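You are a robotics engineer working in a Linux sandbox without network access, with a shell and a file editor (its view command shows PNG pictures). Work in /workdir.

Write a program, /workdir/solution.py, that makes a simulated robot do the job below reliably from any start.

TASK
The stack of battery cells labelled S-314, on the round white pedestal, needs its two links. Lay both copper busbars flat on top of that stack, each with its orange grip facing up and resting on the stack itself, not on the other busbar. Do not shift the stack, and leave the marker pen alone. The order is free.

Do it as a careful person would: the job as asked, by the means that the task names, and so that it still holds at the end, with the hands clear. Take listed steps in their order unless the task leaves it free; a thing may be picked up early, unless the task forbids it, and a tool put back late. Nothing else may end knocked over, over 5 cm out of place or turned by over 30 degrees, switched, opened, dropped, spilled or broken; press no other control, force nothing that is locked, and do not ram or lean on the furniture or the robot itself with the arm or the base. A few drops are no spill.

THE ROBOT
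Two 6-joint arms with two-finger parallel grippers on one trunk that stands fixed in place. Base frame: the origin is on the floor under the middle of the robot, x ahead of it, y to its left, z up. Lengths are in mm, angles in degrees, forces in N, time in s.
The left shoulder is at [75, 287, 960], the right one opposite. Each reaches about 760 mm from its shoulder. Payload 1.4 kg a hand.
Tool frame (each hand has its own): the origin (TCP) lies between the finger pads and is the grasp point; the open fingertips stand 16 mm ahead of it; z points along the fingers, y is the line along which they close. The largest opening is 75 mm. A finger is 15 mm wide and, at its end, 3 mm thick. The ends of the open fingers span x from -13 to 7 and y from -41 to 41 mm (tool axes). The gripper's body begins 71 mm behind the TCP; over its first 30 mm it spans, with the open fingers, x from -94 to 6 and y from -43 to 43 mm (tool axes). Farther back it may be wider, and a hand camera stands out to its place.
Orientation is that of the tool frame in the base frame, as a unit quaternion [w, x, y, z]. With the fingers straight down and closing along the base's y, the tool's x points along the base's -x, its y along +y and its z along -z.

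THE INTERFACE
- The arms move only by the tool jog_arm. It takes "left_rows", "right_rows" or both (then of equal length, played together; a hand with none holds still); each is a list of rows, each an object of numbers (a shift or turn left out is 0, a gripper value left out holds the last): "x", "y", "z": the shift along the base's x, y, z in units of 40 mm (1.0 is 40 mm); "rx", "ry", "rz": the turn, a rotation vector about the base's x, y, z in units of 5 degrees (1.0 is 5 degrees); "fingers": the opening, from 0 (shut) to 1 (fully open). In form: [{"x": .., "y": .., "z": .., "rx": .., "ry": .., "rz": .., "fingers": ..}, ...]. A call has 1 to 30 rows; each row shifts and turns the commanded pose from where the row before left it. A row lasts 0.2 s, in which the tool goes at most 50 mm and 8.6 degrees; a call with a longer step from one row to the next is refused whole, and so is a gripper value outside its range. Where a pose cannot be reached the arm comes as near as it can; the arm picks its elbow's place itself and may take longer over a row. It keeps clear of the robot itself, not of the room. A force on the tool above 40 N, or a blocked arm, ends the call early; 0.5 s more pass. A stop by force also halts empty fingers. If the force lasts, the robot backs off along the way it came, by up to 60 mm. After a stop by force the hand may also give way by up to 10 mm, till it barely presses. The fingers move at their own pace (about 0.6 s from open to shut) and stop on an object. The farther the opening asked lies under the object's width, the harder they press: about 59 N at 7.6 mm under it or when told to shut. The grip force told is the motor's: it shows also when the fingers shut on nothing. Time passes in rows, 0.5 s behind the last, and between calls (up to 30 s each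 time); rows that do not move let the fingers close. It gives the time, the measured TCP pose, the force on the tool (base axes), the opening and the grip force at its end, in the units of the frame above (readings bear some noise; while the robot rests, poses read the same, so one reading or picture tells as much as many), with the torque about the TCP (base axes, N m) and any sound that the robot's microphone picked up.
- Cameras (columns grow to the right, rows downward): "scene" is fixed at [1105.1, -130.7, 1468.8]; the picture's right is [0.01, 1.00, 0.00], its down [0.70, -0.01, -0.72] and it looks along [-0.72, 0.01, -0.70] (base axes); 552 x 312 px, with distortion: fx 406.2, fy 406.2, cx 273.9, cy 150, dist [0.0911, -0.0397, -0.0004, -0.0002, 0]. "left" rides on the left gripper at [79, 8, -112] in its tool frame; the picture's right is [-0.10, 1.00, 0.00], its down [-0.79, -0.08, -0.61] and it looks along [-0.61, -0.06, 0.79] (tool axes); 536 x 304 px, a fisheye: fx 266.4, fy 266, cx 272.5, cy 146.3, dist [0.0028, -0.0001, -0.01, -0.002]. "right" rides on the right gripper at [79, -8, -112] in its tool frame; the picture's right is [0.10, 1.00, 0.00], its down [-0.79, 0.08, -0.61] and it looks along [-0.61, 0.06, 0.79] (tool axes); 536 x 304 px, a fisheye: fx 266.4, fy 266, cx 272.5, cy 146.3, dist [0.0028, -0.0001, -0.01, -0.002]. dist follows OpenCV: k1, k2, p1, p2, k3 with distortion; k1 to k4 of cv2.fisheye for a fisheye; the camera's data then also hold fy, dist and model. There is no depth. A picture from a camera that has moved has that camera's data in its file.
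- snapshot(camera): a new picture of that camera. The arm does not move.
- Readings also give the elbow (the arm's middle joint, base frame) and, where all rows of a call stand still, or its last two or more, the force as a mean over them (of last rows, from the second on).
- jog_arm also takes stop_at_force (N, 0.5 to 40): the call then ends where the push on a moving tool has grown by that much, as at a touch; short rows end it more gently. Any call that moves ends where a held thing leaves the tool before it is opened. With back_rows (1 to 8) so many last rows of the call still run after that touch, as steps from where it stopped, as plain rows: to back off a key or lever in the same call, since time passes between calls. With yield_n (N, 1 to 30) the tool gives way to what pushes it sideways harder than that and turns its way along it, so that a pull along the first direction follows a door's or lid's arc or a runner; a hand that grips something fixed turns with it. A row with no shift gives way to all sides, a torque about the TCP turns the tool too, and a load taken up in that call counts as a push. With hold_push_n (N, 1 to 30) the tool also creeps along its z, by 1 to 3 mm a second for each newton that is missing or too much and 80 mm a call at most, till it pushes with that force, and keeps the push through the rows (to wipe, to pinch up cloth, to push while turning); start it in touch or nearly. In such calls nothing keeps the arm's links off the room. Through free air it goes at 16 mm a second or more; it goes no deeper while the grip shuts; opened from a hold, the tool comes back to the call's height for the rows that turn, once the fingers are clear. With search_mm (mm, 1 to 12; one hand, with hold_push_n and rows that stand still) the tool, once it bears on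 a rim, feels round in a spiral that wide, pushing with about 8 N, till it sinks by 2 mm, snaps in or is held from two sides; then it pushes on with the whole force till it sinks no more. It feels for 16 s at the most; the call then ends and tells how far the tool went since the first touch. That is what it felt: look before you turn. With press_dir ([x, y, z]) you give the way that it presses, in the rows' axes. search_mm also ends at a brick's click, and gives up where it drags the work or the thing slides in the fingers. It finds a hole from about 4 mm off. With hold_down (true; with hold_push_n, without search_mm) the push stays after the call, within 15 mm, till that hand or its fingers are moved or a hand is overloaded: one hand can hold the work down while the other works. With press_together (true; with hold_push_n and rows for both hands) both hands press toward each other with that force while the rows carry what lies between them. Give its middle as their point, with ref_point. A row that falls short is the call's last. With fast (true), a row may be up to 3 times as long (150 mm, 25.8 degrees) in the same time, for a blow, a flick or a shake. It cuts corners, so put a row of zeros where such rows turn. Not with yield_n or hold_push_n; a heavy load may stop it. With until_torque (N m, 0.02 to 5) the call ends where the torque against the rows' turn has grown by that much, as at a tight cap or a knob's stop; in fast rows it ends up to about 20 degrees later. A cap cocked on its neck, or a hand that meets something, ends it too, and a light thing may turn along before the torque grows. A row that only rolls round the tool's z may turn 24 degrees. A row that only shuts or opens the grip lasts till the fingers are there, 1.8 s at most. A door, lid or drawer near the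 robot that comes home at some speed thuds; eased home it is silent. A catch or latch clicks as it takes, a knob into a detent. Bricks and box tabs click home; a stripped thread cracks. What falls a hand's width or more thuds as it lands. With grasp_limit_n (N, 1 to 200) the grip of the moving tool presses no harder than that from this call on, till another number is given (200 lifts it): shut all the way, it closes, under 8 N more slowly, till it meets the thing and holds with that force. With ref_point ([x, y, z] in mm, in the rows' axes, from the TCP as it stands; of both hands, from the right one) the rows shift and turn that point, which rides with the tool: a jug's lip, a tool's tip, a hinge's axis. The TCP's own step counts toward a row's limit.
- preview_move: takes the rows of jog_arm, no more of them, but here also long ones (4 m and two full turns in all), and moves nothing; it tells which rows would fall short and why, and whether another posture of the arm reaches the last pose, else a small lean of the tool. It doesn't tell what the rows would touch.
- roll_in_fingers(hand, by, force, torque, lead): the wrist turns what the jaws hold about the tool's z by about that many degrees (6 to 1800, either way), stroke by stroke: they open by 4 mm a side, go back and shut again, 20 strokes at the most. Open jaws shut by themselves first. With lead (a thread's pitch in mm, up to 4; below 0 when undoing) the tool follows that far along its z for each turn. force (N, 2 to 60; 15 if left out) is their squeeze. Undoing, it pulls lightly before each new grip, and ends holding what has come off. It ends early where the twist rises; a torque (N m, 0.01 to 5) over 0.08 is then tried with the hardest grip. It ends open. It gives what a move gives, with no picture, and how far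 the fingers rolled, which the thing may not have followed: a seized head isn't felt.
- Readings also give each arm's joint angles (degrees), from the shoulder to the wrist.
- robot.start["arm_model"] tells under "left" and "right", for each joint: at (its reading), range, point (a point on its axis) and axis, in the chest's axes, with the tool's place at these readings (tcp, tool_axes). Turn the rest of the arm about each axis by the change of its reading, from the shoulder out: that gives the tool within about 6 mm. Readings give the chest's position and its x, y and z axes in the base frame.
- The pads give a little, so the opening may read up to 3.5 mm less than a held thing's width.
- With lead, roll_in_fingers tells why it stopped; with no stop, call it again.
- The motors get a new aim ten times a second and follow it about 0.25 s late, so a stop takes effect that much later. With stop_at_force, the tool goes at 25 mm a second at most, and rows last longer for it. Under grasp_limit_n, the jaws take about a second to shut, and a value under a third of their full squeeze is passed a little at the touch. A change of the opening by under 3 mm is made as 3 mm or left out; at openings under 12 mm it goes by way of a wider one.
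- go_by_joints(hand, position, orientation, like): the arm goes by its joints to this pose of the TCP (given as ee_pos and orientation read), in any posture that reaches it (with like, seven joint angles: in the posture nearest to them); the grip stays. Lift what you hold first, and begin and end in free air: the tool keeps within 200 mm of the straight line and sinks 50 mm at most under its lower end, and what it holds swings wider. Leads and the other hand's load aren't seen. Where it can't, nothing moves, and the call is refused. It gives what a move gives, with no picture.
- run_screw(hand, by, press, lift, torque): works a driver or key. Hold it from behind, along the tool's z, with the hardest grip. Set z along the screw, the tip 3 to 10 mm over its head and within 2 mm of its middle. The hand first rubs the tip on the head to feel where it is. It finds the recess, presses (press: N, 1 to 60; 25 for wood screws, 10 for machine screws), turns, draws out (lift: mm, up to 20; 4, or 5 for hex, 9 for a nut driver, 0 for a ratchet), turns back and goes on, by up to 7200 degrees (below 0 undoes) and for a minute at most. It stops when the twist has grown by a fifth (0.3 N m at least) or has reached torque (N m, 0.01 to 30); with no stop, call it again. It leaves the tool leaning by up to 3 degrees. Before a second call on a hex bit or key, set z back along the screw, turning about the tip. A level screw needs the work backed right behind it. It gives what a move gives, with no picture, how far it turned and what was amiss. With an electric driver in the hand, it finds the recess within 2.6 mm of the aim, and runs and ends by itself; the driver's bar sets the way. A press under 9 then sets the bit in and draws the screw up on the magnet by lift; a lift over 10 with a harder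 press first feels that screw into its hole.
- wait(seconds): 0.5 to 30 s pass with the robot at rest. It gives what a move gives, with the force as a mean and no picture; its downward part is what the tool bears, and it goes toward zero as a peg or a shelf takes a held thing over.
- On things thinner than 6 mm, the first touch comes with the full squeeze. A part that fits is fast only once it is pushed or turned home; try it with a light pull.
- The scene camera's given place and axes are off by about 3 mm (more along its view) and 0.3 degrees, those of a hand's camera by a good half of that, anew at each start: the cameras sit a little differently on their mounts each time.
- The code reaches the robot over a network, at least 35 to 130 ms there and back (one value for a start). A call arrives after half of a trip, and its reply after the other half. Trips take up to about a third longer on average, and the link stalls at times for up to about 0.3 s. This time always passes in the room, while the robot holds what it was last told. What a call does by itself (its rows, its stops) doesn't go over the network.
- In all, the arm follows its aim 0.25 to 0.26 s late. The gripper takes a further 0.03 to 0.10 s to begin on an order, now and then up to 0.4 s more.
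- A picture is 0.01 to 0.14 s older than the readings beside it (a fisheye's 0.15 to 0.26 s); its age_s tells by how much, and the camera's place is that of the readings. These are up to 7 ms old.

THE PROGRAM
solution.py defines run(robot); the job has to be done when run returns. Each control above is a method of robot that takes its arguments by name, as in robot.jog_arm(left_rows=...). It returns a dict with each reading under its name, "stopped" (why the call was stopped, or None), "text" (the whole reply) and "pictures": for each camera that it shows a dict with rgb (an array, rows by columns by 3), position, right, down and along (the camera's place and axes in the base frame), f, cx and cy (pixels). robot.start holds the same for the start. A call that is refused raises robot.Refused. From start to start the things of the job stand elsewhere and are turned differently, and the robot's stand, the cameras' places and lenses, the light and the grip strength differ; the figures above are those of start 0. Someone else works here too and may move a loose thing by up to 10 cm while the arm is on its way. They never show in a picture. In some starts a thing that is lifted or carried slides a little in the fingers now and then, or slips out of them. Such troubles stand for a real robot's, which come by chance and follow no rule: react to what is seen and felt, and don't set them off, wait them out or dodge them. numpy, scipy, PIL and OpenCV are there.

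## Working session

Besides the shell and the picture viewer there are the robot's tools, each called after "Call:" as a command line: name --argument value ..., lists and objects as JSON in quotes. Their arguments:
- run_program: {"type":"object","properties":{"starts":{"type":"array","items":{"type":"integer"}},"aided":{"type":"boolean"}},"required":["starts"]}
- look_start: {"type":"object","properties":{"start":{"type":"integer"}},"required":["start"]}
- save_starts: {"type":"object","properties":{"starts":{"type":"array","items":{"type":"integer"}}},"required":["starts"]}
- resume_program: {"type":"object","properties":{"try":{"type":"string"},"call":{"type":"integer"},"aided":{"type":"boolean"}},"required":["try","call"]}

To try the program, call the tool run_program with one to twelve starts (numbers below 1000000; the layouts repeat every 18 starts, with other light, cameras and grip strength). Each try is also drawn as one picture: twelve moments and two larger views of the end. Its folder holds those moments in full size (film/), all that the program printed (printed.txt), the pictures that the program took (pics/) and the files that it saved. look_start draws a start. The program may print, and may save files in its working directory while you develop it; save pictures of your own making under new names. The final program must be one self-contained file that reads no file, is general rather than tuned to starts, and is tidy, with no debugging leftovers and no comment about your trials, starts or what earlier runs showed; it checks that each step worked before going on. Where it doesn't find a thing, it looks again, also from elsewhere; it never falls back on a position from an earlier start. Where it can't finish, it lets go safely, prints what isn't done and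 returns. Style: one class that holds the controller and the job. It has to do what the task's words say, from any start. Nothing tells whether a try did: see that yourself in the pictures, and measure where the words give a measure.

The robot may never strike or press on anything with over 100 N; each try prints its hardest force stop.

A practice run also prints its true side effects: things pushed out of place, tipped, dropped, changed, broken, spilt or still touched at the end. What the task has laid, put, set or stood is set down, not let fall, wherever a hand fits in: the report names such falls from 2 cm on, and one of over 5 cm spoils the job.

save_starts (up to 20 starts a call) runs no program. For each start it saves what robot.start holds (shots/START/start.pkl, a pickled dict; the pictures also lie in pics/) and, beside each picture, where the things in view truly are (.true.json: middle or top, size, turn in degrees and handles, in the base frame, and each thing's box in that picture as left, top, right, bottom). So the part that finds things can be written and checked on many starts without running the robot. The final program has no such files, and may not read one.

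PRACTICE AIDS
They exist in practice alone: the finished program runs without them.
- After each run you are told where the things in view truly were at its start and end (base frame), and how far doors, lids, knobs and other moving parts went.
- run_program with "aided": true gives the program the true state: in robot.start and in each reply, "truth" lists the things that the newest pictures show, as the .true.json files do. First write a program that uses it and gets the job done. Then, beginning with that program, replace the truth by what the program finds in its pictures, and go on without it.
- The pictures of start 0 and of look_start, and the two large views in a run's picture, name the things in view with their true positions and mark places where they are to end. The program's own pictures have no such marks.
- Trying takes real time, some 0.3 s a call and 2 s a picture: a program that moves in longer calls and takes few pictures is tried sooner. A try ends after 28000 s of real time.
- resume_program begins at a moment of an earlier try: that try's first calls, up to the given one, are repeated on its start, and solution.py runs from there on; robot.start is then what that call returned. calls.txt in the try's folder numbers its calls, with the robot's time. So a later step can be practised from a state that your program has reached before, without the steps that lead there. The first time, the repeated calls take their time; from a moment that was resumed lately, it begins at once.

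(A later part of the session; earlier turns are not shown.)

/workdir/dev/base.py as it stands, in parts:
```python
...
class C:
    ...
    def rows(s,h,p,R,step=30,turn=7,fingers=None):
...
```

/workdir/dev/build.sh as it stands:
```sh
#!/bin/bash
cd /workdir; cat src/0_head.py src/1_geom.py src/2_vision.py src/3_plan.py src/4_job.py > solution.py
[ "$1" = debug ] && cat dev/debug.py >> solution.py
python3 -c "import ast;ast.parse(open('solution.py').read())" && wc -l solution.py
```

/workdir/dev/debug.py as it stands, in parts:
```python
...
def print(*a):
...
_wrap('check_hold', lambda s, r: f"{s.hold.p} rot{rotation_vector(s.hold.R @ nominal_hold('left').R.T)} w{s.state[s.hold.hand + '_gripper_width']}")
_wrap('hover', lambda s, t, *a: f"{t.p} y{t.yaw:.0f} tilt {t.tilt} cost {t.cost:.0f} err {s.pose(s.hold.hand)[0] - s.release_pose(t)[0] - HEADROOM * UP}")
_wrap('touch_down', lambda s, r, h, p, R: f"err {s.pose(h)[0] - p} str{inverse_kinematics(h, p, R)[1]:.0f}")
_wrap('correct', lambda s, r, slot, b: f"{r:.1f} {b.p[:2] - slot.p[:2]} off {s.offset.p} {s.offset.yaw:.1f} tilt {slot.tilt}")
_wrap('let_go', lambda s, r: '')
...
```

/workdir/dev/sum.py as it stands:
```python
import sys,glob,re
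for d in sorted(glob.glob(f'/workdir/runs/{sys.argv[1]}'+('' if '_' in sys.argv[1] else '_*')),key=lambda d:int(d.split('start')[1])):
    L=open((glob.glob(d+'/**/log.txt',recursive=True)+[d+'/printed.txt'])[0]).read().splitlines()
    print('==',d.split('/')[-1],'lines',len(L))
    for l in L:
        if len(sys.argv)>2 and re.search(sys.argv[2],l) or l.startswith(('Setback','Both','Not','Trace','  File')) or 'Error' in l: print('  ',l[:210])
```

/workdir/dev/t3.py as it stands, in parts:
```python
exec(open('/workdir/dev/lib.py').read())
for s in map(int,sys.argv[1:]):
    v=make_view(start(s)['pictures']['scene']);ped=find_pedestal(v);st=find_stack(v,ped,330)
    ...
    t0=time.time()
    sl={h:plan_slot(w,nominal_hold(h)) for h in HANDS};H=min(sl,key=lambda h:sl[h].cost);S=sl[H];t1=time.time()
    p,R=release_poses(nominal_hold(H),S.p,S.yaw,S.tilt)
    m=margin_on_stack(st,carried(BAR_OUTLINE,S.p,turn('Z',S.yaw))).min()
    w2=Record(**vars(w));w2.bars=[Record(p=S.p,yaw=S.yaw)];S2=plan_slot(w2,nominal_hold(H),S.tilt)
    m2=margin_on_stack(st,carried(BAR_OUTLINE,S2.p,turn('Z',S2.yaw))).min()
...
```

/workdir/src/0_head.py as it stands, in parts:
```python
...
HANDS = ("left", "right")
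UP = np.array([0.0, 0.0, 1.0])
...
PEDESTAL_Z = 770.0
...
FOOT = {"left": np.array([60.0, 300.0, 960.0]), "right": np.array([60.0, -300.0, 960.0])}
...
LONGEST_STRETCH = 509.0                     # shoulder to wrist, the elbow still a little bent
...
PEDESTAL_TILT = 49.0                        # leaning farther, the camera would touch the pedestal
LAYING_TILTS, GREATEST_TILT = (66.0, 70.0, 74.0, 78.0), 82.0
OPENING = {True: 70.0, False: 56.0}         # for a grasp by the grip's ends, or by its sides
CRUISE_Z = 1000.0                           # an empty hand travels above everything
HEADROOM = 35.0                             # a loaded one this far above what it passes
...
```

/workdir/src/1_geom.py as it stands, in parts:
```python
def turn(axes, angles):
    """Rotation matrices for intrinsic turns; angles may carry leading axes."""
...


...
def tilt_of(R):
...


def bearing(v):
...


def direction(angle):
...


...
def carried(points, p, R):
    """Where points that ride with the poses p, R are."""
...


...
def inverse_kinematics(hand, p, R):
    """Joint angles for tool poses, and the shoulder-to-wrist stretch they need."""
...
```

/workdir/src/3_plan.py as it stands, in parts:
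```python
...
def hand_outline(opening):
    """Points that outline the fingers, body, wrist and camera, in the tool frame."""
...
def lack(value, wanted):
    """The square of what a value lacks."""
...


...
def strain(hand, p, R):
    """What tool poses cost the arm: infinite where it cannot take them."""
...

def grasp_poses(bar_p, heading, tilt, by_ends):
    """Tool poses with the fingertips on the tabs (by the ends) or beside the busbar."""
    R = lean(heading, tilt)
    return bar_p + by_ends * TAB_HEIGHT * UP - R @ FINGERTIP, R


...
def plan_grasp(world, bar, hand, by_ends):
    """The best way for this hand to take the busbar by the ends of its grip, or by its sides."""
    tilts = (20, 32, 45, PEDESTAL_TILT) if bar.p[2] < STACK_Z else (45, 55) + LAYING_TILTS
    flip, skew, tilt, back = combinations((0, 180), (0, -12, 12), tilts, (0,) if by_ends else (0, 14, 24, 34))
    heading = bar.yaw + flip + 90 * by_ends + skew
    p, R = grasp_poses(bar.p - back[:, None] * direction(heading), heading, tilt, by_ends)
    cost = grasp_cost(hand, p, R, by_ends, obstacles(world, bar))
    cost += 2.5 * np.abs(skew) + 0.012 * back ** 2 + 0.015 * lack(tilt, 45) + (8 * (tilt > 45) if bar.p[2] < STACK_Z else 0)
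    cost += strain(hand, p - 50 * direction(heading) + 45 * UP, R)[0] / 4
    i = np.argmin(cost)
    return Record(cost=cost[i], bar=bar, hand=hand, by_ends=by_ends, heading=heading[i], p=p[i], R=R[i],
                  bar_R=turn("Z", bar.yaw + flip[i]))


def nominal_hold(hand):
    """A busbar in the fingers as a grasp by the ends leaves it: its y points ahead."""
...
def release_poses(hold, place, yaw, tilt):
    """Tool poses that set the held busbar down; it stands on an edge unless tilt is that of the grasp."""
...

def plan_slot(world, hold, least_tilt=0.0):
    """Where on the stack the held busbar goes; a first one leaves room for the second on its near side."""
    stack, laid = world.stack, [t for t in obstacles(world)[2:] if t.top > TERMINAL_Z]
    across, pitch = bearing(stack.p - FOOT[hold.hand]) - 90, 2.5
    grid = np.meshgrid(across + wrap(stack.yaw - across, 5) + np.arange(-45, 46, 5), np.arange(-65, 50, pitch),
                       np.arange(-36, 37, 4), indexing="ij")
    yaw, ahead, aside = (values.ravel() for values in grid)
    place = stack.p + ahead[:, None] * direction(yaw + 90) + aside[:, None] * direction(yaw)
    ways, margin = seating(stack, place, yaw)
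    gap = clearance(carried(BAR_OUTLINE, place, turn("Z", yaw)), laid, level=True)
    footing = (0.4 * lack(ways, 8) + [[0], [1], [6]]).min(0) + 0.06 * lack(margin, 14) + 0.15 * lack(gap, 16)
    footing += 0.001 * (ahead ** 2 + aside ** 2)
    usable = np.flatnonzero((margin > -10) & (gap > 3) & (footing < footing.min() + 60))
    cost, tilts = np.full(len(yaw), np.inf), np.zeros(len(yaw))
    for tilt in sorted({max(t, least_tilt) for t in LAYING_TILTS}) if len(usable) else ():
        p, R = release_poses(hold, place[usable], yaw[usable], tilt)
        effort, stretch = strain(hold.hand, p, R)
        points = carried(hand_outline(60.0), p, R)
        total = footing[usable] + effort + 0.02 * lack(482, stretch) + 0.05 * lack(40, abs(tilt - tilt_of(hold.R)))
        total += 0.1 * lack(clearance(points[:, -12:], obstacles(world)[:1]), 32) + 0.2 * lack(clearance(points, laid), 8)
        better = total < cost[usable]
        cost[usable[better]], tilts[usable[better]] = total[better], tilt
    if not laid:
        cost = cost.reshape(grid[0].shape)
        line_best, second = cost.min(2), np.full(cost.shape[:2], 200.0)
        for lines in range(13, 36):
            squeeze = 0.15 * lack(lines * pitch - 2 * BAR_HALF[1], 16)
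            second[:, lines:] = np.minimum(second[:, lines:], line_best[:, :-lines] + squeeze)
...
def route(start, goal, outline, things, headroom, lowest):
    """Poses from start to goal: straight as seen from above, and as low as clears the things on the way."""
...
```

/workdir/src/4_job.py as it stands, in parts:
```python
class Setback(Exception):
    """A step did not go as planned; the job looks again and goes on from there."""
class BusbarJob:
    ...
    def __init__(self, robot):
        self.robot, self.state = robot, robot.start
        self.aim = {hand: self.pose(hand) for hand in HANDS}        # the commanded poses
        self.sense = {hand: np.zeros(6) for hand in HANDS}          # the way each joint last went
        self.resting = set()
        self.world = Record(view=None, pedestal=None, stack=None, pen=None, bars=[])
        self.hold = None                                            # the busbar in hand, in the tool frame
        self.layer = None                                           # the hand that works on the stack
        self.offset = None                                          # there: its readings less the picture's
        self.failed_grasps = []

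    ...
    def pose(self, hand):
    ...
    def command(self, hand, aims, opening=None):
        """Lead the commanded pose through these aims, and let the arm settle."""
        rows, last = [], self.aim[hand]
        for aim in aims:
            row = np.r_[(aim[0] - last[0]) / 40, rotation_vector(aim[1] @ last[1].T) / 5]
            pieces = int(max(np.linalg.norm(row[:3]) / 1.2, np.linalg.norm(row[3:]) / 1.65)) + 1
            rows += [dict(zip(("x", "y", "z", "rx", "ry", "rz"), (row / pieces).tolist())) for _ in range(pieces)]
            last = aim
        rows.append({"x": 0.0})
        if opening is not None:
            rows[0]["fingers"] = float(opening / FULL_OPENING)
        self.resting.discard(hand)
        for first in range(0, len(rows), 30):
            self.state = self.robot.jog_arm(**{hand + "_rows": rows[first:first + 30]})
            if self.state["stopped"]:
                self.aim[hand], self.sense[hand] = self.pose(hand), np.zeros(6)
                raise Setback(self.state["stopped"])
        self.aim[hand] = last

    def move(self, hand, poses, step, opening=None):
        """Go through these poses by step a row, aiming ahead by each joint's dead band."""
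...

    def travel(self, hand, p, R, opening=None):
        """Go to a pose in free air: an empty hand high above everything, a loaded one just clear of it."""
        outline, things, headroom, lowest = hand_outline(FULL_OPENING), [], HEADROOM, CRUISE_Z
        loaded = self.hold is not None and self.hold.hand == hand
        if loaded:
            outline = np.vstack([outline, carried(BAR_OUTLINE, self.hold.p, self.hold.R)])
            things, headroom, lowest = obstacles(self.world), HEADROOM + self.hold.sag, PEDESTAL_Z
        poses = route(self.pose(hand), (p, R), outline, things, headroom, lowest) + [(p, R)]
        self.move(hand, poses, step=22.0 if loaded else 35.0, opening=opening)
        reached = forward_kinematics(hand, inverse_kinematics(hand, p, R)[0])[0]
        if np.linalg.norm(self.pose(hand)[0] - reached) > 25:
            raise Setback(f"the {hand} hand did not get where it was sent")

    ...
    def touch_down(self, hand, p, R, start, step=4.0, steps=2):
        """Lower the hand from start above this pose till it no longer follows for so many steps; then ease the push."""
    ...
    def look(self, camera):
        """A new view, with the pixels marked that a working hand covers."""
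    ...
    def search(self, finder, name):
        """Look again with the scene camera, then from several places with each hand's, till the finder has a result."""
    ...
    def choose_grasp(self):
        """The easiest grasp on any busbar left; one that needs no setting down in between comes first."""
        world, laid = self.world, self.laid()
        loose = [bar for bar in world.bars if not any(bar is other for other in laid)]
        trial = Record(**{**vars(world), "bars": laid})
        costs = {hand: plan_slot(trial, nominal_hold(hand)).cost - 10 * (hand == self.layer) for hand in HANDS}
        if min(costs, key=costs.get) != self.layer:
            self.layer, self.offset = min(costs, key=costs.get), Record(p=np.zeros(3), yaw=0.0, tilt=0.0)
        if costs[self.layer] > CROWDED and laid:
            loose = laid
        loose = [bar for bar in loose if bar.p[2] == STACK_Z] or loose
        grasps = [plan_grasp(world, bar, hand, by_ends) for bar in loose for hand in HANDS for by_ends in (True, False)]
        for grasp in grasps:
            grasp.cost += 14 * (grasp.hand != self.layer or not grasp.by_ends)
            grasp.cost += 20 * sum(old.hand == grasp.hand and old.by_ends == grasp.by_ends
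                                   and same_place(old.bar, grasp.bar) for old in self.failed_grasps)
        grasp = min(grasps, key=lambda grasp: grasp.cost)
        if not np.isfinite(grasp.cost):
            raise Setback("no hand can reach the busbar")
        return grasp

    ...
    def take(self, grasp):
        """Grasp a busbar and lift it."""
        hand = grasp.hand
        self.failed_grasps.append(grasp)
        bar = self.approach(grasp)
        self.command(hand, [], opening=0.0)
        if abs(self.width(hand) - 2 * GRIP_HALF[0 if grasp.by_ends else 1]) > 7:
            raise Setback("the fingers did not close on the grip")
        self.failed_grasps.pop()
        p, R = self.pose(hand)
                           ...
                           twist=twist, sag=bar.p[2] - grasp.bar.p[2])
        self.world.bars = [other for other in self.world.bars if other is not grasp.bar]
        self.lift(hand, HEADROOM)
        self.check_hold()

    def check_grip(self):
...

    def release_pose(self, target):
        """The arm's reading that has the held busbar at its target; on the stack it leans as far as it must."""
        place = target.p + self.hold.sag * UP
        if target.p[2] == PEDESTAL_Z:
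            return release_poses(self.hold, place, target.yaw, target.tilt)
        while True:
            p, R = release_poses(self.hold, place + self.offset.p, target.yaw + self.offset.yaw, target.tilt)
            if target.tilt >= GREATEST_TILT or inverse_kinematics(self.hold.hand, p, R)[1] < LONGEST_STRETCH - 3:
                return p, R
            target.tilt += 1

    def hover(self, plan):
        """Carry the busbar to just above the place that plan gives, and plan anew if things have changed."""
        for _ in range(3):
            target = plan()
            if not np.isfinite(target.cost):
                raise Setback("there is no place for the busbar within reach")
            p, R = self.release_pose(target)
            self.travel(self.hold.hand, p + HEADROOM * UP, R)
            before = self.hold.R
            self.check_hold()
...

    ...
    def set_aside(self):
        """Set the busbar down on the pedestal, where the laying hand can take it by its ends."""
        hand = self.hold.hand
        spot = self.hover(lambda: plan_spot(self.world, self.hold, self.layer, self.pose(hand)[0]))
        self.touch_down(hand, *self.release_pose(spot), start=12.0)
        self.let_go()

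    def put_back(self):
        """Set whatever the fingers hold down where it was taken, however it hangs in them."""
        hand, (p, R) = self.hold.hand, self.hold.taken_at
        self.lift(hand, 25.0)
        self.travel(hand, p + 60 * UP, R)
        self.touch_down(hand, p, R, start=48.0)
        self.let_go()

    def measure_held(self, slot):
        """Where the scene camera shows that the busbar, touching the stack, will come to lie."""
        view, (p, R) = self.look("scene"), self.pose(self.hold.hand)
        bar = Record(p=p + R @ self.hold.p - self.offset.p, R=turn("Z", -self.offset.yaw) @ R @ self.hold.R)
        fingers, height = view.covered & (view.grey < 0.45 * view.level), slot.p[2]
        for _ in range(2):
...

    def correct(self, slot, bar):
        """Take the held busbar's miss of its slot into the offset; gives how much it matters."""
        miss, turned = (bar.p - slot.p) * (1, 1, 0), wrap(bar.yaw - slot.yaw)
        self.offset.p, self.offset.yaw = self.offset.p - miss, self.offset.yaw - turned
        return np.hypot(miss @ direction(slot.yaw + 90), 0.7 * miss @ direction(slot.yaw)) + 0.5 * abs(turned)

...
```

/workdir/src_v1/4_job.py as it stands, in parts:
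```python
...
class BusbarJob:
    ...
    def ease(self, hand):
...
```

```bash
cd /workdir && python3 dev/sum.py 015_start22 . | cut -c1-200 | head -48; python3 dev/sum.py 015_start23 . | cut -c1-200 | sed -n 14,50p
```

```text
== 015_start22 lines 78
   5 survey stack [ 809.4 -132.1] y45 [ 655.4 -207.7  770. ] y39 m0.07 s1.07 | [579.6  -1.8 770. ] y84 m0.10 s1.04 [655 -211 777 y-141 t0] [579 -5 777 y84 t0]
   5 choose_grasp right ends=True cost 3 head 354 tilt 45 layer right [655 -211 777 y-141 t0] [579 -5 777 y84 t0]
   12 sight d[ 6.7 -3.4 -3.7] E[ 0.9  4.3 -0.5] miss[-63.3   3.3  39.2] m0.05 str435 [655 -211 777 y-141 t0] [579 -5 777 y84 t0]
   15 sight d[ 5.9 -4.9 -2.6] E[1.3 3.4 0.6] miss[-5.9  1.1 22.4] m0.09 str480 [655 -211 777 y-141 t0] [579 -5 777 y84 t0]
   19 touch_down err [3.6 2.  3.8] str472 [655 -211 777 y-141 t0] [583 -4 777 y84 t0]
   19 sight d[10.  -3.  -1.4] E[1.2 2.6 1.1] miss[-1.1 -0.3  3. ] m0.14 str472 [655 -211 777 y-141 t0] [583 -4 777 y84 t0]
   22 check_hold [ 9.  -1.7 21. ] rot[ 1.   0.8 -1.1] w43.0 [655 -211 777 y-141 t0] [580 -7 807 y84 t1]
   Setback: stopped in row 8 (right hand): the held thing left the tool; the commanded pose is now the measured one.
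   32 survey stack [ 809.4 -132.1] y45 [ 655.4 -207.7  770. ] y39 m0.07 s1.07 | [681.9 -17.7 770. ] y110 m0.11 s1.08 [655 -211 777 y-141 t0] [683 -21 777 y110 t180]
   32 choose_grasp right ends=False cost 16 head 39 tilt 45 layer right [655 -211 777 y-141 t0] [683 -21 777 y110 t180]
   38 sight d[10.9  3.6 -4.6] E[ 0.  -2.1 -0.1] miss[-58.5   4.5  51.3] m0.02 str426 [655 -211 777 y-141 t0] [683 -21 777 y110 t180]
   41 sight d[11.2  7.5 -3.8] E[-1.5 -3.  -0.8] miss[-9.8 -6.1 20.3] m0.01 str457 [655 -211 777 y-141 t0] [683 -21 777 y110 t180]
   44 touch_down err [ 0.7 -1.4  6.5] str453 [655 -211 777 y-141 t0] [683 -21 777 y110 t180]
   44 sight d[12.   6.8 -2.9] E[ 0.2 -2.   0.6] miss[-3.3  0.3  5.5] m0.01 str454 [655 -211 777 y-141 t0] [683 -21 777 y110 t180]
   48 check_hold [ 9.7 -0.3 21.3] rot[-67.6   1.5 -61.4] w24.1 [653 -211 810 y-141 t0] [683 -21 777 y110 t180]
   50 check_hold [ 9.5 -0.  20.6] rot[-66.8   1.2 -61.7] w24.1 [603 -204 807 y-133 t0] [683 -21 777 y110 t180]
   50 hover [ 616. -196.  770.] y48 tilt 48.763749943984585 cost 16 err [-2.4 -0.6 -4.8] [603 -204 807 y-133 t0] [683 -21 777 y110 t180]
   57 touch_down err [1.  1.  0.1] str415 [607 -205 778 y-133 t1] [683 -21 777 y110 t180]
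   60 let_go  [607 -205 777 y-132 t0] [683 -21 777 y110 t180]
   66 survey stack [ 809.4 -132.1] y45 [ 607.7 -201.6  770. ] y47 m0.08 s1.04 | [681.8 -17.7 770. ] y110 m0.11 s1.08 [607 -205 777 y-132 t0] [683 -21 777 y110 t180]
   66 choose_grasp right ends=True cost 8 head 317 tilt 45 layer right [607 -205 777 y-132 t0] [683 -21 777 y110 t180]
   72 sight d[ 4.1 -6.9 -5. ] E[1.  4.5 0.6] miss[-62.4   5.2  43.4] m0.08 str447 [607 -205 777 y-132 t0] [683 -21 777 y110 t180]
   74 sight d[ 4.9 -9.2 -3.7] E[1.1 5.2 0.9] miss[-8.6  1.  24.7] m0.08 str464 [607 -205 777 y-132 t0] [683 -21 777 y110 t180]
   78 touch_down err [-0.2  3.4  3.6] str463 [608 -205 777 y-132 t0] [683 -21 777 y110 t180]
   78 sight d[ 5.3 -7.9 -3.1] E[0.9 4.  1. ] miss[-1.7  0.6  3.7] m0.14 str464 [608 -205 777 y-132 t0] [683 -21 777 y110 t180]
   82 check_hold [ 9.5 -2.1 21. ] rot[ 0.8 -2.8 -1.2] w43.0 [606 -205 809 y-132 t0] [683 -21 777 y110 t180]
   87 check_hold [10.2 -1.8 20. ] rot[ 1.  -2.1 -1.5] w43.0 [787 -138 890 y-61 t36] [683 -21 777 y110 t180]
   87 hover [ 798.6 -138.3  861. ] y-60 tilt 78.0 cost 30 err [ -2.1  -0.1 -10.5] [787 -138 890 y-61 t36] [683 -21 777 y110 t180]
   94 touch_down err [ 3.3  1.7 11.3] str506 [794 -138 877 y-61 t37] [683 -21 777 y110 t180]
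   94 correct 3.2 [-2.8  3.3] off [ 2.8 -3.3 11.3] -0.2 tilt 78.0 [794 -138 877 y-61 t37] [683 -21 777 y110 t180]
   97 let_go  [797 -136 868 y-62 t0] [683 -21 777 y110 t180]
   105 survey stack [ 809.2 -132. ] y45 [ 797.9 -133.2  863.5] y117 m0.07 s1.15 mg6 way[ 10.2 -35.6 -34. ] laid=True | [681.9 -17.7 770. ] y110 m0.11 s1.08 [797 -136 868 y-62 t0] [683 -21 777 y110 t18
   105 choose_grasp right ends=True cost 37 head 380 tilt 49 layer right [797 -136 868 y-62 t0] [683 -21 777 y110 t180]
   112 sight d[14.2  0.8 -1.9] E[-6.7  6.4  4.7] miss[-67.3   5.4  36.2] m0.36 str459 [797 -136 868 y-62 t0] [683 -21 777 y110 t180]
   116 sight d[10.2  0.7  0.2] E[-8.1  7.5  4.2] miss[-7.8 -4.8 25.5] m0.36 str510 [797 -136 868 y-62 t0] [683 -21 777 y110 t180]
   121 touch_down err [ 2.   2.5 15.5] str523 [797 -136 868 y-62 t0] [682 -23 777 y108 t180]
   121 sight d[ 8.3 -2.8  1.1] E[-8.9  8.7 -1.4] miss[ 5.7  5.  18.8] m0.37 str509 [797 -136 868 y-62 t0] [682 -23 777 y108 t180]
   123 sight d[10.  -3.5 -0. ] E[-9.   8.5  1.5] miss[-21.8  -0.2  18.6] m0.36 str509 [797 -136 868 y-62 t0] [682 -24 777 y111 t180]
   127 touch_down err [-3.5  2.3 13.6] str525 [797 -136 868 y-62 t0] [681 -23 781 y111 t170]
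   127 sight d[ 3.2 -5.9  2.2] E[-5.2 11.3  9.7] miss[ 4.3  3.9 16.4] m0.32 str510 [797 -136 868 y-62 t0] [681 -23 781 y111 t170]
   128 sight d[ 7.4 -5.2  1. ] E[-6.8 10.   9.4] miss[-25.    2.6  20.8] m0.36 str510 [797 -136 868 y-62 t0] [682 -24 777 y111 t180]
   134 touch_down err [-8.2 -3.5  5.7] str526 
   134 sight d[16.5 -2.5 -0.4] E[-4.7  7.3  3.5] miss[-17.5  -1.    9.2] m0.36 str511 
   Setback: the fingers did not get round the grip.
   142 survey stack [ 809.2 -132. ] y45 [ 797.9 -133.4  863.5] y117 m0.07 s1.15 mg6 way[ 10.1 -35.5 -34. ] laid=True | [685.  -22.6 770. ] y93 m0.12 s1.08 
   142 choose_grasp right ends=True cost 73 head 375 tilt 49 layer right 
   149 sight d[23.6  5.2 -5.5] E[-4.4  2.1 -2.4] miss[-75.1  -5.3  44.7] m0.35 str462 
   40 choose_grasp right ends=True cost 5 head 354 tilt 45 layer right [670 50 777 y23 t0] [525 33 777 y-97 t0]
   47 sight d[17.   2.2 -4.5] E[-3.3  2.1  0.9] miss[-70.   -4.6  42.4] m0.14 str413 [670 50 777 y23 t0] [525 33 777 y-97 t0]
   50 sight d[18.3  2.2 -4. ] E[-3.4  3.4  0.4] miss[-8.5 -1.5 21.2] m0.15 str463 [670 50 777 y23 t0] [525 33 777 y-97 t0]
   53 touch_down err [2.6 3.5 4.5] str469 [670 50 777 y23 t0] [527 35 777 y-97 t0]
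   53 sight d[20.3  5.9 -3.4] E[-2.9  2.2  1. ] miss[0.  1.1 4.5] m0.22 str470 [670 50 777 y23 t0] [527 35 777 y-97 t0]
   57 check_hold [10.8  0.8 21.2] rot[-2.9  0.1  1.4] w42.8 [670 50 777 y23 t0] [525 34 808 y-97 t1]
   62 check_hold [13.   0.6 18. ] rot[-2.2  0.5  1.5] w42.8 [670 50 777 y23 t0] [746 -71 897 y-52 t35]
   62 hover [764.8 -63.5 861. ] y-50 tilt 78.0 cost 12 err [ -4.9  -3.  -13.6] [670 50 777 y23 t0] [746 -71 897 y-52 t35]
   68 touch_down err [-1.2  2.2  3.3] str496 [670 50 777 y23 t0] [750 -68 879 y-51 t36]
   68 correct 29.0 [-21.3 -14.7] off [21.3 14.7  3.3] 6.5 tilt 78.0 [670 50 777 y23 t0] [750 -68 879 y-51 t36]
   79 touch_down err [-12.9  -1.   -4.7] str523 [670 50 777 y23 t0] [758 -58 875 y-44 t41]
   79 correct 13.6 [-13.6  -3.2] off [34.9 17.9 -1.4] 5.6 tilt 82.0 [670 50 777 y23 t0] [758 -58 875 y-44 t41]
   88 touch_down err [-26.9  -5.6  -0.1] str536 [670 50 777 y23 t0] [758 -60 874 y-45 t40]
   88 correct 14.2 [-14.1  -4.4] off [49.  22.2 -1.5] 5.5 tilt 82.0 [670 50 777 y23 t0] [758 -60 874 y-45 t40]
   98 touch_down err [-40.4  -8.8   0.1] str550 [670 50 777 y23 t0] [759 -59 875 y-46 t40]
   98 correct 13.3 [-13.   -4.2] off [62.  26.5 -1.4] 5.3 tilt 82.0 [670 50 777 y23 t0] [759 -59 875 y-46 t40]
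   112 touch_down err [-52.9 -12.    0.1] str564 [670 50 777 y23 t0] [759 -57 875 y-46 t40]
   112 correct 14.6 [-16.7   6.3] off [78.7 20.1 -1.3] 6.7 tilt 82.0 [670 50 777 y23 t0] [759 -57 875 y-46 t40]
   Setback: the busbar did not come to its slot.
   116 check_hold [11.5  0.4 19.7] rot[-2.3 -0.2  1.6] w42.8 [670 50 777 y23 t0] [755 -64 898 y-44 t39]
   116 hover [764.8 -63.5 861. ] y-50 tilt 82.0 cost 11 err [-71.1 -13.6 -10.3] [670 50 777 y23 t0] [755 -64 898 y-44 t39]
   131 touch_down err [-69.  -13.9   1.2] str579 [670 50 777 y23 t0] [758 -65 875 y-44 t41]
   Setback: the held busbar was not seen on the stack.
   142 touch_down err [-2.4  0.5 36. ] str470 [670 50 777 y23 t0] [525 34 813 y-97 t1]
   145 let_go  [670 50 777 y23 t0] [525 34 777 y-97 t0]
   145 put_back  [670 50 777 y23 t0] [525 34 777 y-97 t0]
   151 survey stack [774.3 -55.5] y-135 [515.1  24.9 770. ] y83 m0.07 s1.07 | [659.8  40.9 770. ] y22 m0.09 s1.11 [670 50 777 y23 t0] [525 34 777 y-97 t0]
   151 choose_grasp right ends=True cost 5 head 353 tilt 45 layer right [670 50 777 y23 t0] [525 34 777 y-97 t0]
   158 sight d[17.2  2.7 -5.2] E[-3.3  2.2  0.9] miss[-68.9  -4.9  44. ] m0.12 str416 [670 50 777 y23 t0] [525 34 777 y-97 t0]
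   161 sight d[18.4  2.6 -3.8] E[-3.4  3.1  0.7] miss[-10.4  -1.1  20.7] m0.15 str464 [670 50 777 y23 t0] [525 34 777 y-97 t0]
   165 touch_down err [-0.4  3.1  4.3] str469 [670 50 777 y23 t0] [526 35 777 y-98 t0]
   165 sight d[18.8  5.6 -3.3] E[-3.   2.1  1.2] miss[-1.5  1.1  4.4] m0.23 str468 [670 50 777 y23 t0] [526 35 777 y-98 t0]
   168 check_hold [10.3  0.8 21.8] rot[-2.6  0.9  1.7] w42.8 [670 50 777 y23 t0] [524 33 809 y-98 t1]
   175 check_hold [10.9  0.7 19.8] rot[-2.7  0.5  1.7] w42.8 [670 50 777 y23 t0] [757 -66 899 y-45 t39]
   175 hover [764.8 -63.6 861. ] y-50 tilt 82.0 cost 10 err [-69.9 -16.2  -9.1] [670 50 777 y23 t0] [757 -66 899 y-45 t39]
   189 touch_down err [-68.8 -13.7   1.1] str578 [670 50 777 y23 t0] [759 -66 875 y-45 t40]
   Setback: the held busbar was not seen on the stack.
```

View /workdir/runs/015_start22/film.png

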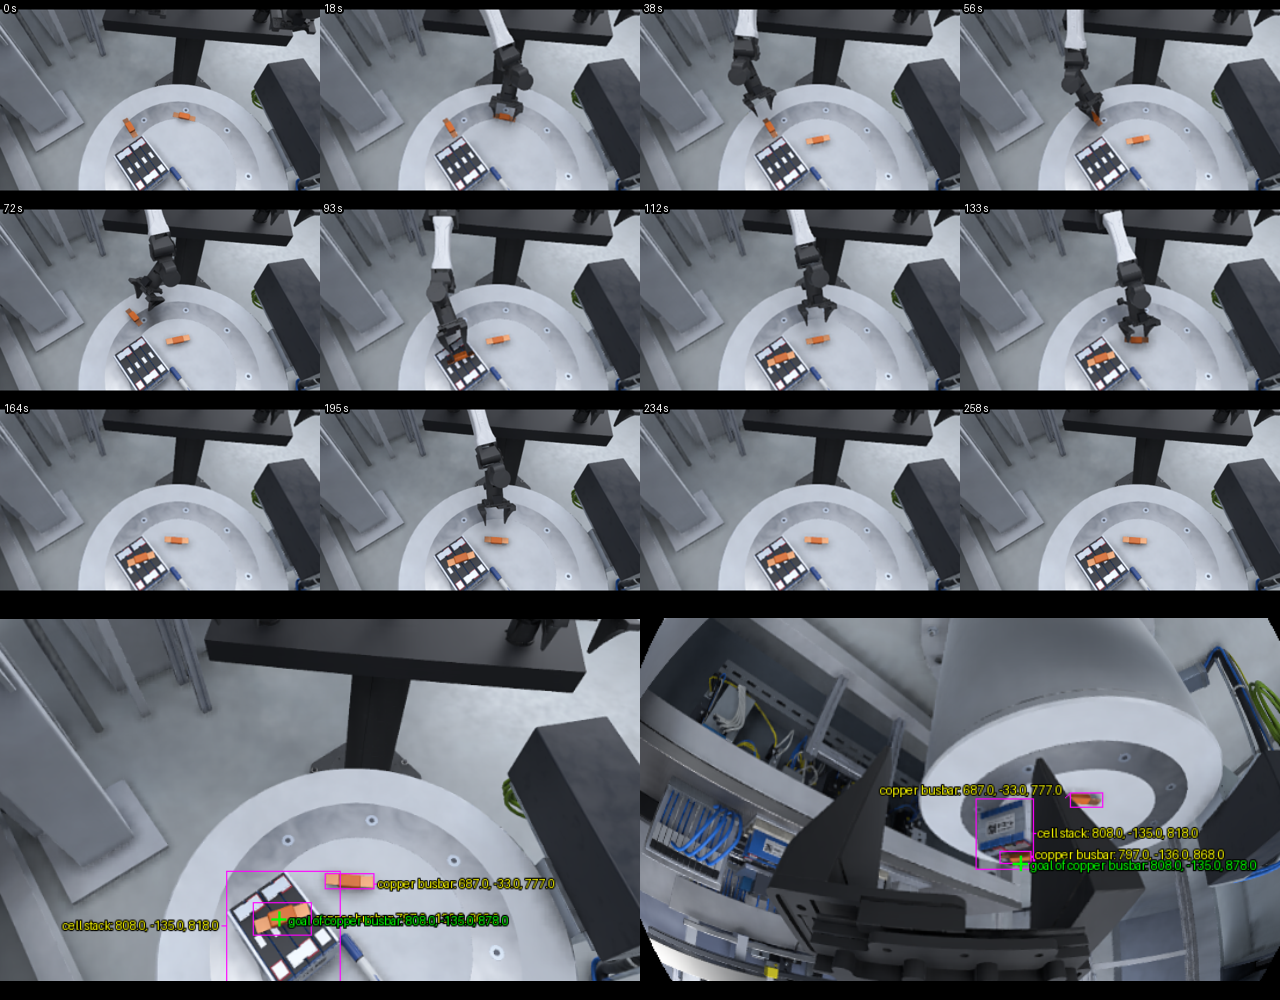

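```bash
cd /workdir && cat > dev/off.py <<'EOF'
import glob,re,numpy as np,sys
np.set_printoptions(precision=1,suppress=True)
D=[]
for d in sorted(sum((glob.glob(f'runs/{r}_*') for r in sys.argv[1:]),[])):
    L=open((glob.glob(d+'/**/log.txt',recursive=True)+[d+'/printed.txt'])[0]).read().splitlines()
    for l in L:
        m=re.search(r'sight d\[(.*?)\] E\[(.*?)\]',l)
        if m: dd=np.array(m[1].split(),float);E=np.array(m[2].split(),float)
        m=re.search(r'correct .* off \[(.*?)\] (\S+) tilt (\S+)',l)
        if m:
            o=np.array(m[1].split(),float);D.append(np.r_[dd,E,o,float(m[2]),float(m[3])]);break
D=np.array(D);print(D[:,6:10].mean(0),D[:,6:10].std(0));print('minus d',(D[:,6:9]-D[:,:3]).mean(0),(D[:,6:9]-D[:,:3]).std(0))
for k in range(6,10):
    A=np.c_[D[:,:6],np.ones(len(D))];c=np.linalg.lstsq(A,D[:,k],rcond=None)[0];print(k,np.round(c*10),(A@c-D[:,k]).std())
EOF
python3 dev/off.py 013 014 015; grep -h "left the tool" -B1 runs/015_*/log.txt | grep -v left.the | cut -c1-120 | head -20; grep -h "touch_down" runs/015_start{12,30}/log.txt | cut -c1-150; grep -h "survey" runs/015_start{12,30}/log.txt | tail -3| cut -c1-330
```

```text
[6.3 2.8 5.4 0.7] [6.6 5.3 4.3 2.4]
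minus d [-1.5 -1.2  6.2] [4.8 6.4 4.2]
6 [  7.   2.  -5.   3.   7.   2. -29.] 3.4076158753617194
7 [-0.  5. -7. -7. -8. -9. 30.] 3.7122815738468122
8 [  1.  -3.   5.   6.  -9. -11. 103.] 2.724360143109189
9 [  1.  -1.   0.  -7.   2.   3. -11.] 1.4210247091873527
100 sight d[ 9.1 15.9  8.6] E[ 0.9 -0.3  4.4] miss[1.2 1.2 4.8] m0.12 str446 [659 -18 777 y-165 t0] [533 22 777 y-95 t0]
--
214 sight d[13.6 15.8  7.1] E[-6.4  0.5  1.5] miss[ 1.5 -1.6  7.4] m0.10 str464 [571 -55 777 y168 t0] [702 -211 868 y-61
--
96 sight d[12.7  8.   0.1] E[-3.1  2.4 -0.3] miss[ 0.6 -1.6  5.3] m0.17 str481 [713 47 868 y-44 t0] [515 127 777 y-39 t0
--
22 check_hold [ 9.  -1.7 21. ] rot[ 1.   0.8 -1.1] w43.0 [655 -211 777 y-141 t0] [580 -7 807 y84 t1]
18 touch_down err [ 5.3 -0.4  4.9] str491 [659 -218 777 y-43 t0] [540 -32 777 y160 t0]
32 touch_down err [-0.2  1.5  6.5] str503 [812 -203 878 y-90 t37] [540 -32 777 y160 t0]
38 touch_down err [-0.4  1.3  0.7] str505 [817 -201 878 y-89 t39] [540 -32 777 y160 t0]
61 touch_down err [4.  0.8 4.5] str441 [821 -201 871 y-91 t4] [542 -31 777 y162 t0]
76 touch_down err [-1.   1.1 -1.6] str474 [821 -201 871 y-91 t4] [780 -195 879 y84 t39]
31 touch_down err [2.4 0.  3.7] str486 [658 -218 777 y-43 t0] [558 52 777 y159 t0]
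48 touch_down err [1.  1.1 4.7] str501 [658 -218 777 y-43 t0] [813 -200 878 y91 t39]
71 touch_down err [ 3.2 -2.1  3.1] str485 [658 -218 777 y-44 t0] [817 -199 871 y89 t4]
86 touch_down err [-0.8 -0.8  2. ] str469 [772 -197 879 y-96 t37] [817 -199 871 y89 t4]
17 survey stack [ 822.9 -181. ] y-110 [ 658.4 -214.6  770. ] y139 m0.06 s1.00 | [558.8  54.5 770. ] y159 m0.07 s1.11 [658 -218 777 y-43 t0] [558 52 777 y158 t0]
58 survey stack [ 822.9 -181. ] y-110 [ 817.8 -195.4  863.5] y88 m0.08 s1.16 mg13 way[-17.4 -29.2   9.9] laid=True | [ 658.3 -214.6  770. ] y139 m0.06 s1.00 [658 -218 777 y-43 t0] [817 -199 871 y89 t4]
95 survey stack [ 822.7 -181. ] y-110 [ 817.4 -195.3  863.5] y87 m0.08 s1.16 mg13 way[-17.5 -29.2  10. ] laid=True | [ 776.2 -193.2  863.5] y79 m0.07 s1.11 mg1 way[-29.2 -17.2   7.2] laid=True [776 -197 872 y-97 t5] [817 -199 871 y89 t4]
```

```bash
cd /workdir && cat > dev/ed.py <<'EOF'
def sub(path, pairs):
    path='/workdir/'+path
    s=open(path).read()
    for a,b in pairs:
        assert s.count(a)==1,(path,a,s.count(a))
        s=s.replace(a,b)
    open(path,'w').write(s)
EOF
python3 - <<'EOF'
exec(open('/workdir/dev/ed.py').read())
sub('src/0_head.py',[
("LAYING_TILTS, GREATEST_TILT = (66.0, 70.0, 74.0, 78.0), 82.0\n","LAYING_TILTS = (66.0, 70.0, 74.0, 78.0, 82.0)\nGRIP_FORCE = 20.0\n"),
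])
sub('src/3_plan.py',[
('''def plan_slot(world, hold, least_tilt=0.0):
    """Where on the stack the held busbar goes; a first one leaves room for the second on its near side."""''',
'''def plan_slot(world, hold, offset):
    """Where on the stack the held busbar goes; a first one leaves room for the second on its near side.

    offset is by how much the arm's readings differ there from what the scene camera shows.
    """'''),
('''    for tilt in sorted({max(t, least_tilt) for t in LAYING_TILTS}) if len(usable) else ():
        p, R = release_poses(hold, place[usable], yaw[usable], tilt)
        effort, stretch = strain(hold.hand, p, R)
        points = carried(hand_outline(60.0), p, R)
        total = footing[usable] + effort + 0.02 * lack(482, stretch) + 0.05 * lack(40, abs(tilt - tilt_of(hold.R)))
''','''    for tilt in LAYING_TILTS if len(usable) else ():
        effort, stretch = strain(hold.hand, *release_poses(hold, place[usable] + offset.p, yaw[usable] + offset.yaw, tilt))
        points = carried(hand_outline(60.0), *release_poses(hold, place[usable], yaw[usable], tilt))
        total = footing[usable] + effort + 0.015 * lack(485, stretch) + 0.02 * lack(24, abs(tilt - tilt_of(hold.R)))
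'''),
("(45, 55) + LAYING_TILTS","(45, 55) + LAYING_TILTS"),
('''def grasp_poses(''','''def drawn_back(hand, p, R):
    """This pose, or the nearest one toward the shoulder that the arm takes with ease."""
    places = p - np.arange(0, 150, 5.0)[:, None] * direction(bearing(p - FOOT[hand]))
    return places[np.argmin(np.maximum(inverse_kinematics(hand, places, R[None])[1], LONGEST_STRETCH - 15))], R


def grasp_poses('''),
])
sub('src/4_job.py',[
('''            self.state = self.robot.jog_arm(**{hand + "_rows": rows[first:first + 30]})''',
'''            self.state = self.robot.jog_arm(**{hand + "_rows": rows[first:first + 30]}, grasp_limit_n=GRIP_FORCE)'''),
('''    def travel(self, hand, p, R, opening=None):
        """Go to a pose in free air''','''    def travel(self, hand, p, R, opening=None, by_way_of=None):
        """Go to a pose in free air'''),
('''        poses = route(self.pose(hand), (p, R), outline, things, headroom, lowest) + [(p, R)]
        self.move(hand, poses, step''','''        poses = [self.pose(hand)]
        for goal in filter(None, (by_way_of, (p, R))):
            poses += route(poses[-1], goal, outline, things, headroom, lowest)
        self.move(hand, poses[1:] + [(p, R)], step'''),
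('''        costs = {hand: plan_slot(trial, nominal_hold(hand)).cost - 10 * (hand == self.layer) for hand in HANDS}
        if min(costs, key=costs.get) != self.layer:
            self.layer, self.offset = min(costs, key=costs.get), Record(p=np.zeros(3), yaw=0.0, tilt=0.0)
''','''        costs = {hand: plan_slot(trial, nominal_hold(hand), self.offset[hand]).cost - 10 * (hand == self.layer)
                 for hand in HANDS}
        self.layer = min(costs, key=costs.get)
'''),
('''        self.offset = None                                          # there: its readings less the picture's
''','''        self.offset = {hand: Record(p=np.zeros(3), yaw=0.0, measured=False) for hand in HANDS}  # see plan_slot
'''),
('''        self.world.bars = [other for other in self.world.bars if other is not grasp.bar]
''','''        if not self.offset[hand].measured:
            self.offset[hand].p = 0.7 * (bar.p - grasp.bar.p) * (1, 1, 0) + 5 * UP
        self.world.bars = [other for other in self.world.bars if other is not grasp.bar]
'''),
('''    def release_pose(self, target):
        """The arm's reading that has the held busbar at its target; on the stack it leans as far as it must."""
        place = target.p + self.hold.sag * UP
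        if target.p[2] == PEDESTAL_Z:
            return release_poses(self.hold, place, target.yaw, target.tilt)
        while True:
            p, R = release_poses(self.hold, place + self.offset.p, target.yaw + self.offset.yaw, target.tilt)
            if target.tilt >= GREATEST_TILT or inverse_kinematics(self.hold.hand, p, R)[1] < LONGEST_STRETCH - 3:
                return p, R
            target.tilt += 1
''','''    def release_pose(self, target, above=0.0, level=False):
        """The arm's reading that has the held busbar at or above its target."""
        hold, offset = self.hold, self.offset[self.hold.hand]
        place, yaw = target.p + (hold.sag + above) * UP, target.yaw
        if target.p[2] > PEDESTAL_Z:
            place, yaw = place + offset.p, yaw + offset.yaw
        return release_poses(hold, place, yaw, tilt_of(hold.R) if level else target.tilt)
'''),
('''        """Carry the busbar to just above the place that plan gives, and plan anew if things have changed."""
        for _ in range(3):
            target = plan()
            if not np.isfinite(target.cost):
                raise Setback("there is no place for the busbar within reach")
            p, R = self.release_pose(target)
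            self.travel(self.hold.hand, p + HEADROOM * UP, R)
''','''        """Carry the busbar, level as far as the arm allows, to above the place that plan gives; plan anew on changes."""
        hand = self.hold.hand
        for _ in range(3):
            target = plan()
            if not np.isfinite(target.cost):
                raise Setback("there is no place for the busbar within reach")
            p, R = self.release_pose(target, HEADROOM)
            level = drawn_back(hand, *self.release_pose(target, HEADROOM, level=True))
            self.travel(hand, p, R, by_way_of=level if np.linalg.norm(p - self.pose(hand)[0]) > 80 else None)
'''),
('''        view, (p, R) = self.look("scene"), self.pose(self.hold.hand)
        bar = Record(p=p + R @ self.hold.p - self.offset.p, R=turn("Z", -self.offset.yaw) @ R @ self.hold.R)
''','''        view, (p, R), offset = self.look("scene"), self.pose(self.hold.hand), self.offset[self.hold.hand]
        bar = Record(p=p + R @ self.hold.p - offset.p, R=turn("Z", -offset.yaw) @ R @ self.hold.R)
'''),
('''        self.offset.p, self.offset.yaw = self.offset.p - miss, self.offset.yaw - turned
''','''        offset = self.offset[self.hold.hand]
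        offset.p, offset.yaw, offset.measured = offset.p - miss, offset.yaw - turned, True
'''),
('''        hand = self.hold.hand
        slot = self.hover(lambda: plan_slot(self.world, self.hold, self.offset.tilt))
        for allowed in (3.5, 4.0, 5.0, 6.5, 9.0):
            p, R = self.release_pose(slot)
            self.move(hand, [(p + 25 * UP, R)], step=10.0)
            self.touch_down(hand, p, R, start=12.0)
            self.check_grip()
            bar = self.measure_held(slot)
            self.offset.tilt = slot.tilt
            self.offset.p[2] += self.pose(hand)[0][2] - p[2]
            if self.correct(slot, bar) < allowed:
''','''        hand, offset, slot = self.hold.hand, self.offset[self.hold.hand], None
        for allowed in (3.5, 4.0, 4.5, 5.5, 7.0, 9.0):
            if slot is None or inverse_kinematics(hand, *self.release_pose(slot))[1] > LONGEST_STRETCH + 1:
                slot = self.hover(lambda: plan_slot(self.world, self.hold, offset))
            self.move(hand, [self.release_pose(slot, 25.0)], step=10.0)
            p, R = self.release_pose(slot)
            self.touch_down(hand, p, R, start=12.0)
            self.check_grip()
            offset.p[2] += self.pose(hand)[0][2] - p[2]
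            if self.correct(slot, self.measure_held(slot)) < allowed:
'''),
])
sub('dev/debug.py',[("{s.offset.p} {s.offset.yaw:.1f}","{s.offset[s.hold.hand].p} {s.offset[s.hold.hand].yaw:.1f}"),
("tilt {t.tilt} cost","tilt {t.tilt:.0f} cost")])
s=open('/workdir/dev/t3.py').read()
s=s.replace("plan_slot(w,nominal_hold(h))","plan_slot(w,nominal_hold(h),OFF)").replace("nominal_hold(H),S.tilt)","nominal_hold(H),OFF)").replace("for s in map","OFF=Record(p=np.array([float(os.environ.get('X',0)),0,0]),yaw=0.0)\nfor s in map")
open('/workdir/dev/t3.py','w').write(s)
EOF
S=1 X=5 python3 dev/t3.py 0 2 3 4 5 8 12 13| cut -c1-190; S=1 X=22 python3 dev/t3.py 3 4 5 12 13 | cut -c1-190;  dev/build.sh debug
```

```text
0 right [212, 15] tilt 78.0 str 489 off -30 m 13 6 gap 15 cost2 10 0.6s      u 12 v 1 a -85 [ 15.7 -32.  -40.6] 78.0      u 52 v 5 a -85 [-24.2   7.8 -17.8] 70.0
2 right [15, 13] tilt 70.0 str 474 off -1 m 15 15 gap 20 cost2 6 0.6s      u 14 v -20 a 15 [-15.8 -30.9   9.3] 70.0      u -13 v 17 a 15 [-15.1 -31.6   8.6] 66.0
3 right ['-', 4] tilt 78.0 str 487 off -6 m 15 15 gap 15 cost2 1 0.5s      u -15 v -0 a -90 [ 17.  -29.5 -42. ] 78.0      u 25 v -0 a -90 [  7.  -19.5 -32. ] 66.0
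4 right ['-', 28] tilt 82.0 str 498 off 18 m 10 3 gap 15 cost2 16 0.4s      u -12 v 3 a 75 [  8.7 -32.4 -32.9] 82.0      u -52 v 9 a 80 [-27.3   7.2 -17.2] 74.0
5 right [221, 22] tilt 82.0 str 499 off 16 m 11 4 gap 18 cost2 12 0.4s      u 12 v -2 a 80 [ 12.1 -32.2 -36.7] 82.0      u 54 v -9 a 85 [-26.3   9.9 -19.9] 74.0
8 right [95, 9] tilt 78.0 str 483 off 21 m 15 10 gap 18 cost2 6 0.4s      u 10 v -0 a -90 [ 22.  -34.5 -47. ] 78.0      u 53 v -4 a -90 [-20.5   8.  -18. ] 66.0
12 right ['-', 34] tilt 82.0 str 503 off -7 m 14 4 gap 13 cost2 16 0.4s      u 14 v 8 a 20 [-16.2 -30.3   7.7] 82.0      u 23 v -29 a 20 [-25.3 -21.3  11.3] 74.0
13 right [99, 10] tilt 82.0 str 490 off -1 m 15 10 gap 15 cost2 5 0.5s      u -13 v 0 a -90 [ 19.5 -32.  -44.5] 82.0      u -53 v 0 a -90 [-20.5   8.  -18. ] 70.0
3 right ['-', 6] tilt 74.0 str 468 off -6 m 15 10 gap 15 cost2 5 0.5s      u 13 v 0 a -90 [ 19.5 -32.  -44.5] 74.0      u 53 v -0 a -90 [-20.5   8.  -18. ] 66.0
4 right ['-', 53] tilt 82.0 str 487 off 7 m 1 -1 gap 23 cost2 24 0.6s      u -8 v 13 a 65 [  6.2 -36.6 -28.9] 82.0      u -56 v 14 a 80 [-31.6  10.6 -21.4] 78.0
5 right [240, 43] tilt 82.0 str 488 off 11 m 5 -2 gap 13 cost2 22 0.6s      u 16 v -8 a 75 [  4.9 -28.6 -29.1] 82.0      u 53 v -14 a 75 [-32.3   8.6 -18.6] 74.0
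12 right ['-', 67] tilt 82.0 str 486 off -8 m 12 -8 gap 8 cost2 49 0.6s      u 16 v -10 a 20 [-18.5 -28.1   9.9] 82.0      u 28 v -41 a 20 [-29.6 -17.    7. ] 74.0
13 right [229, 19] tilt 82.0 str 487 off -1 m 15 10 gap 13 cost2 7 0.4s      u -15 v -0 a -90 [ 17.  -29.5 -42. ] 82.0      u -53 v 0 a -90 [-20.5   8.  -18. ] 74.0
1180 solution.py
```

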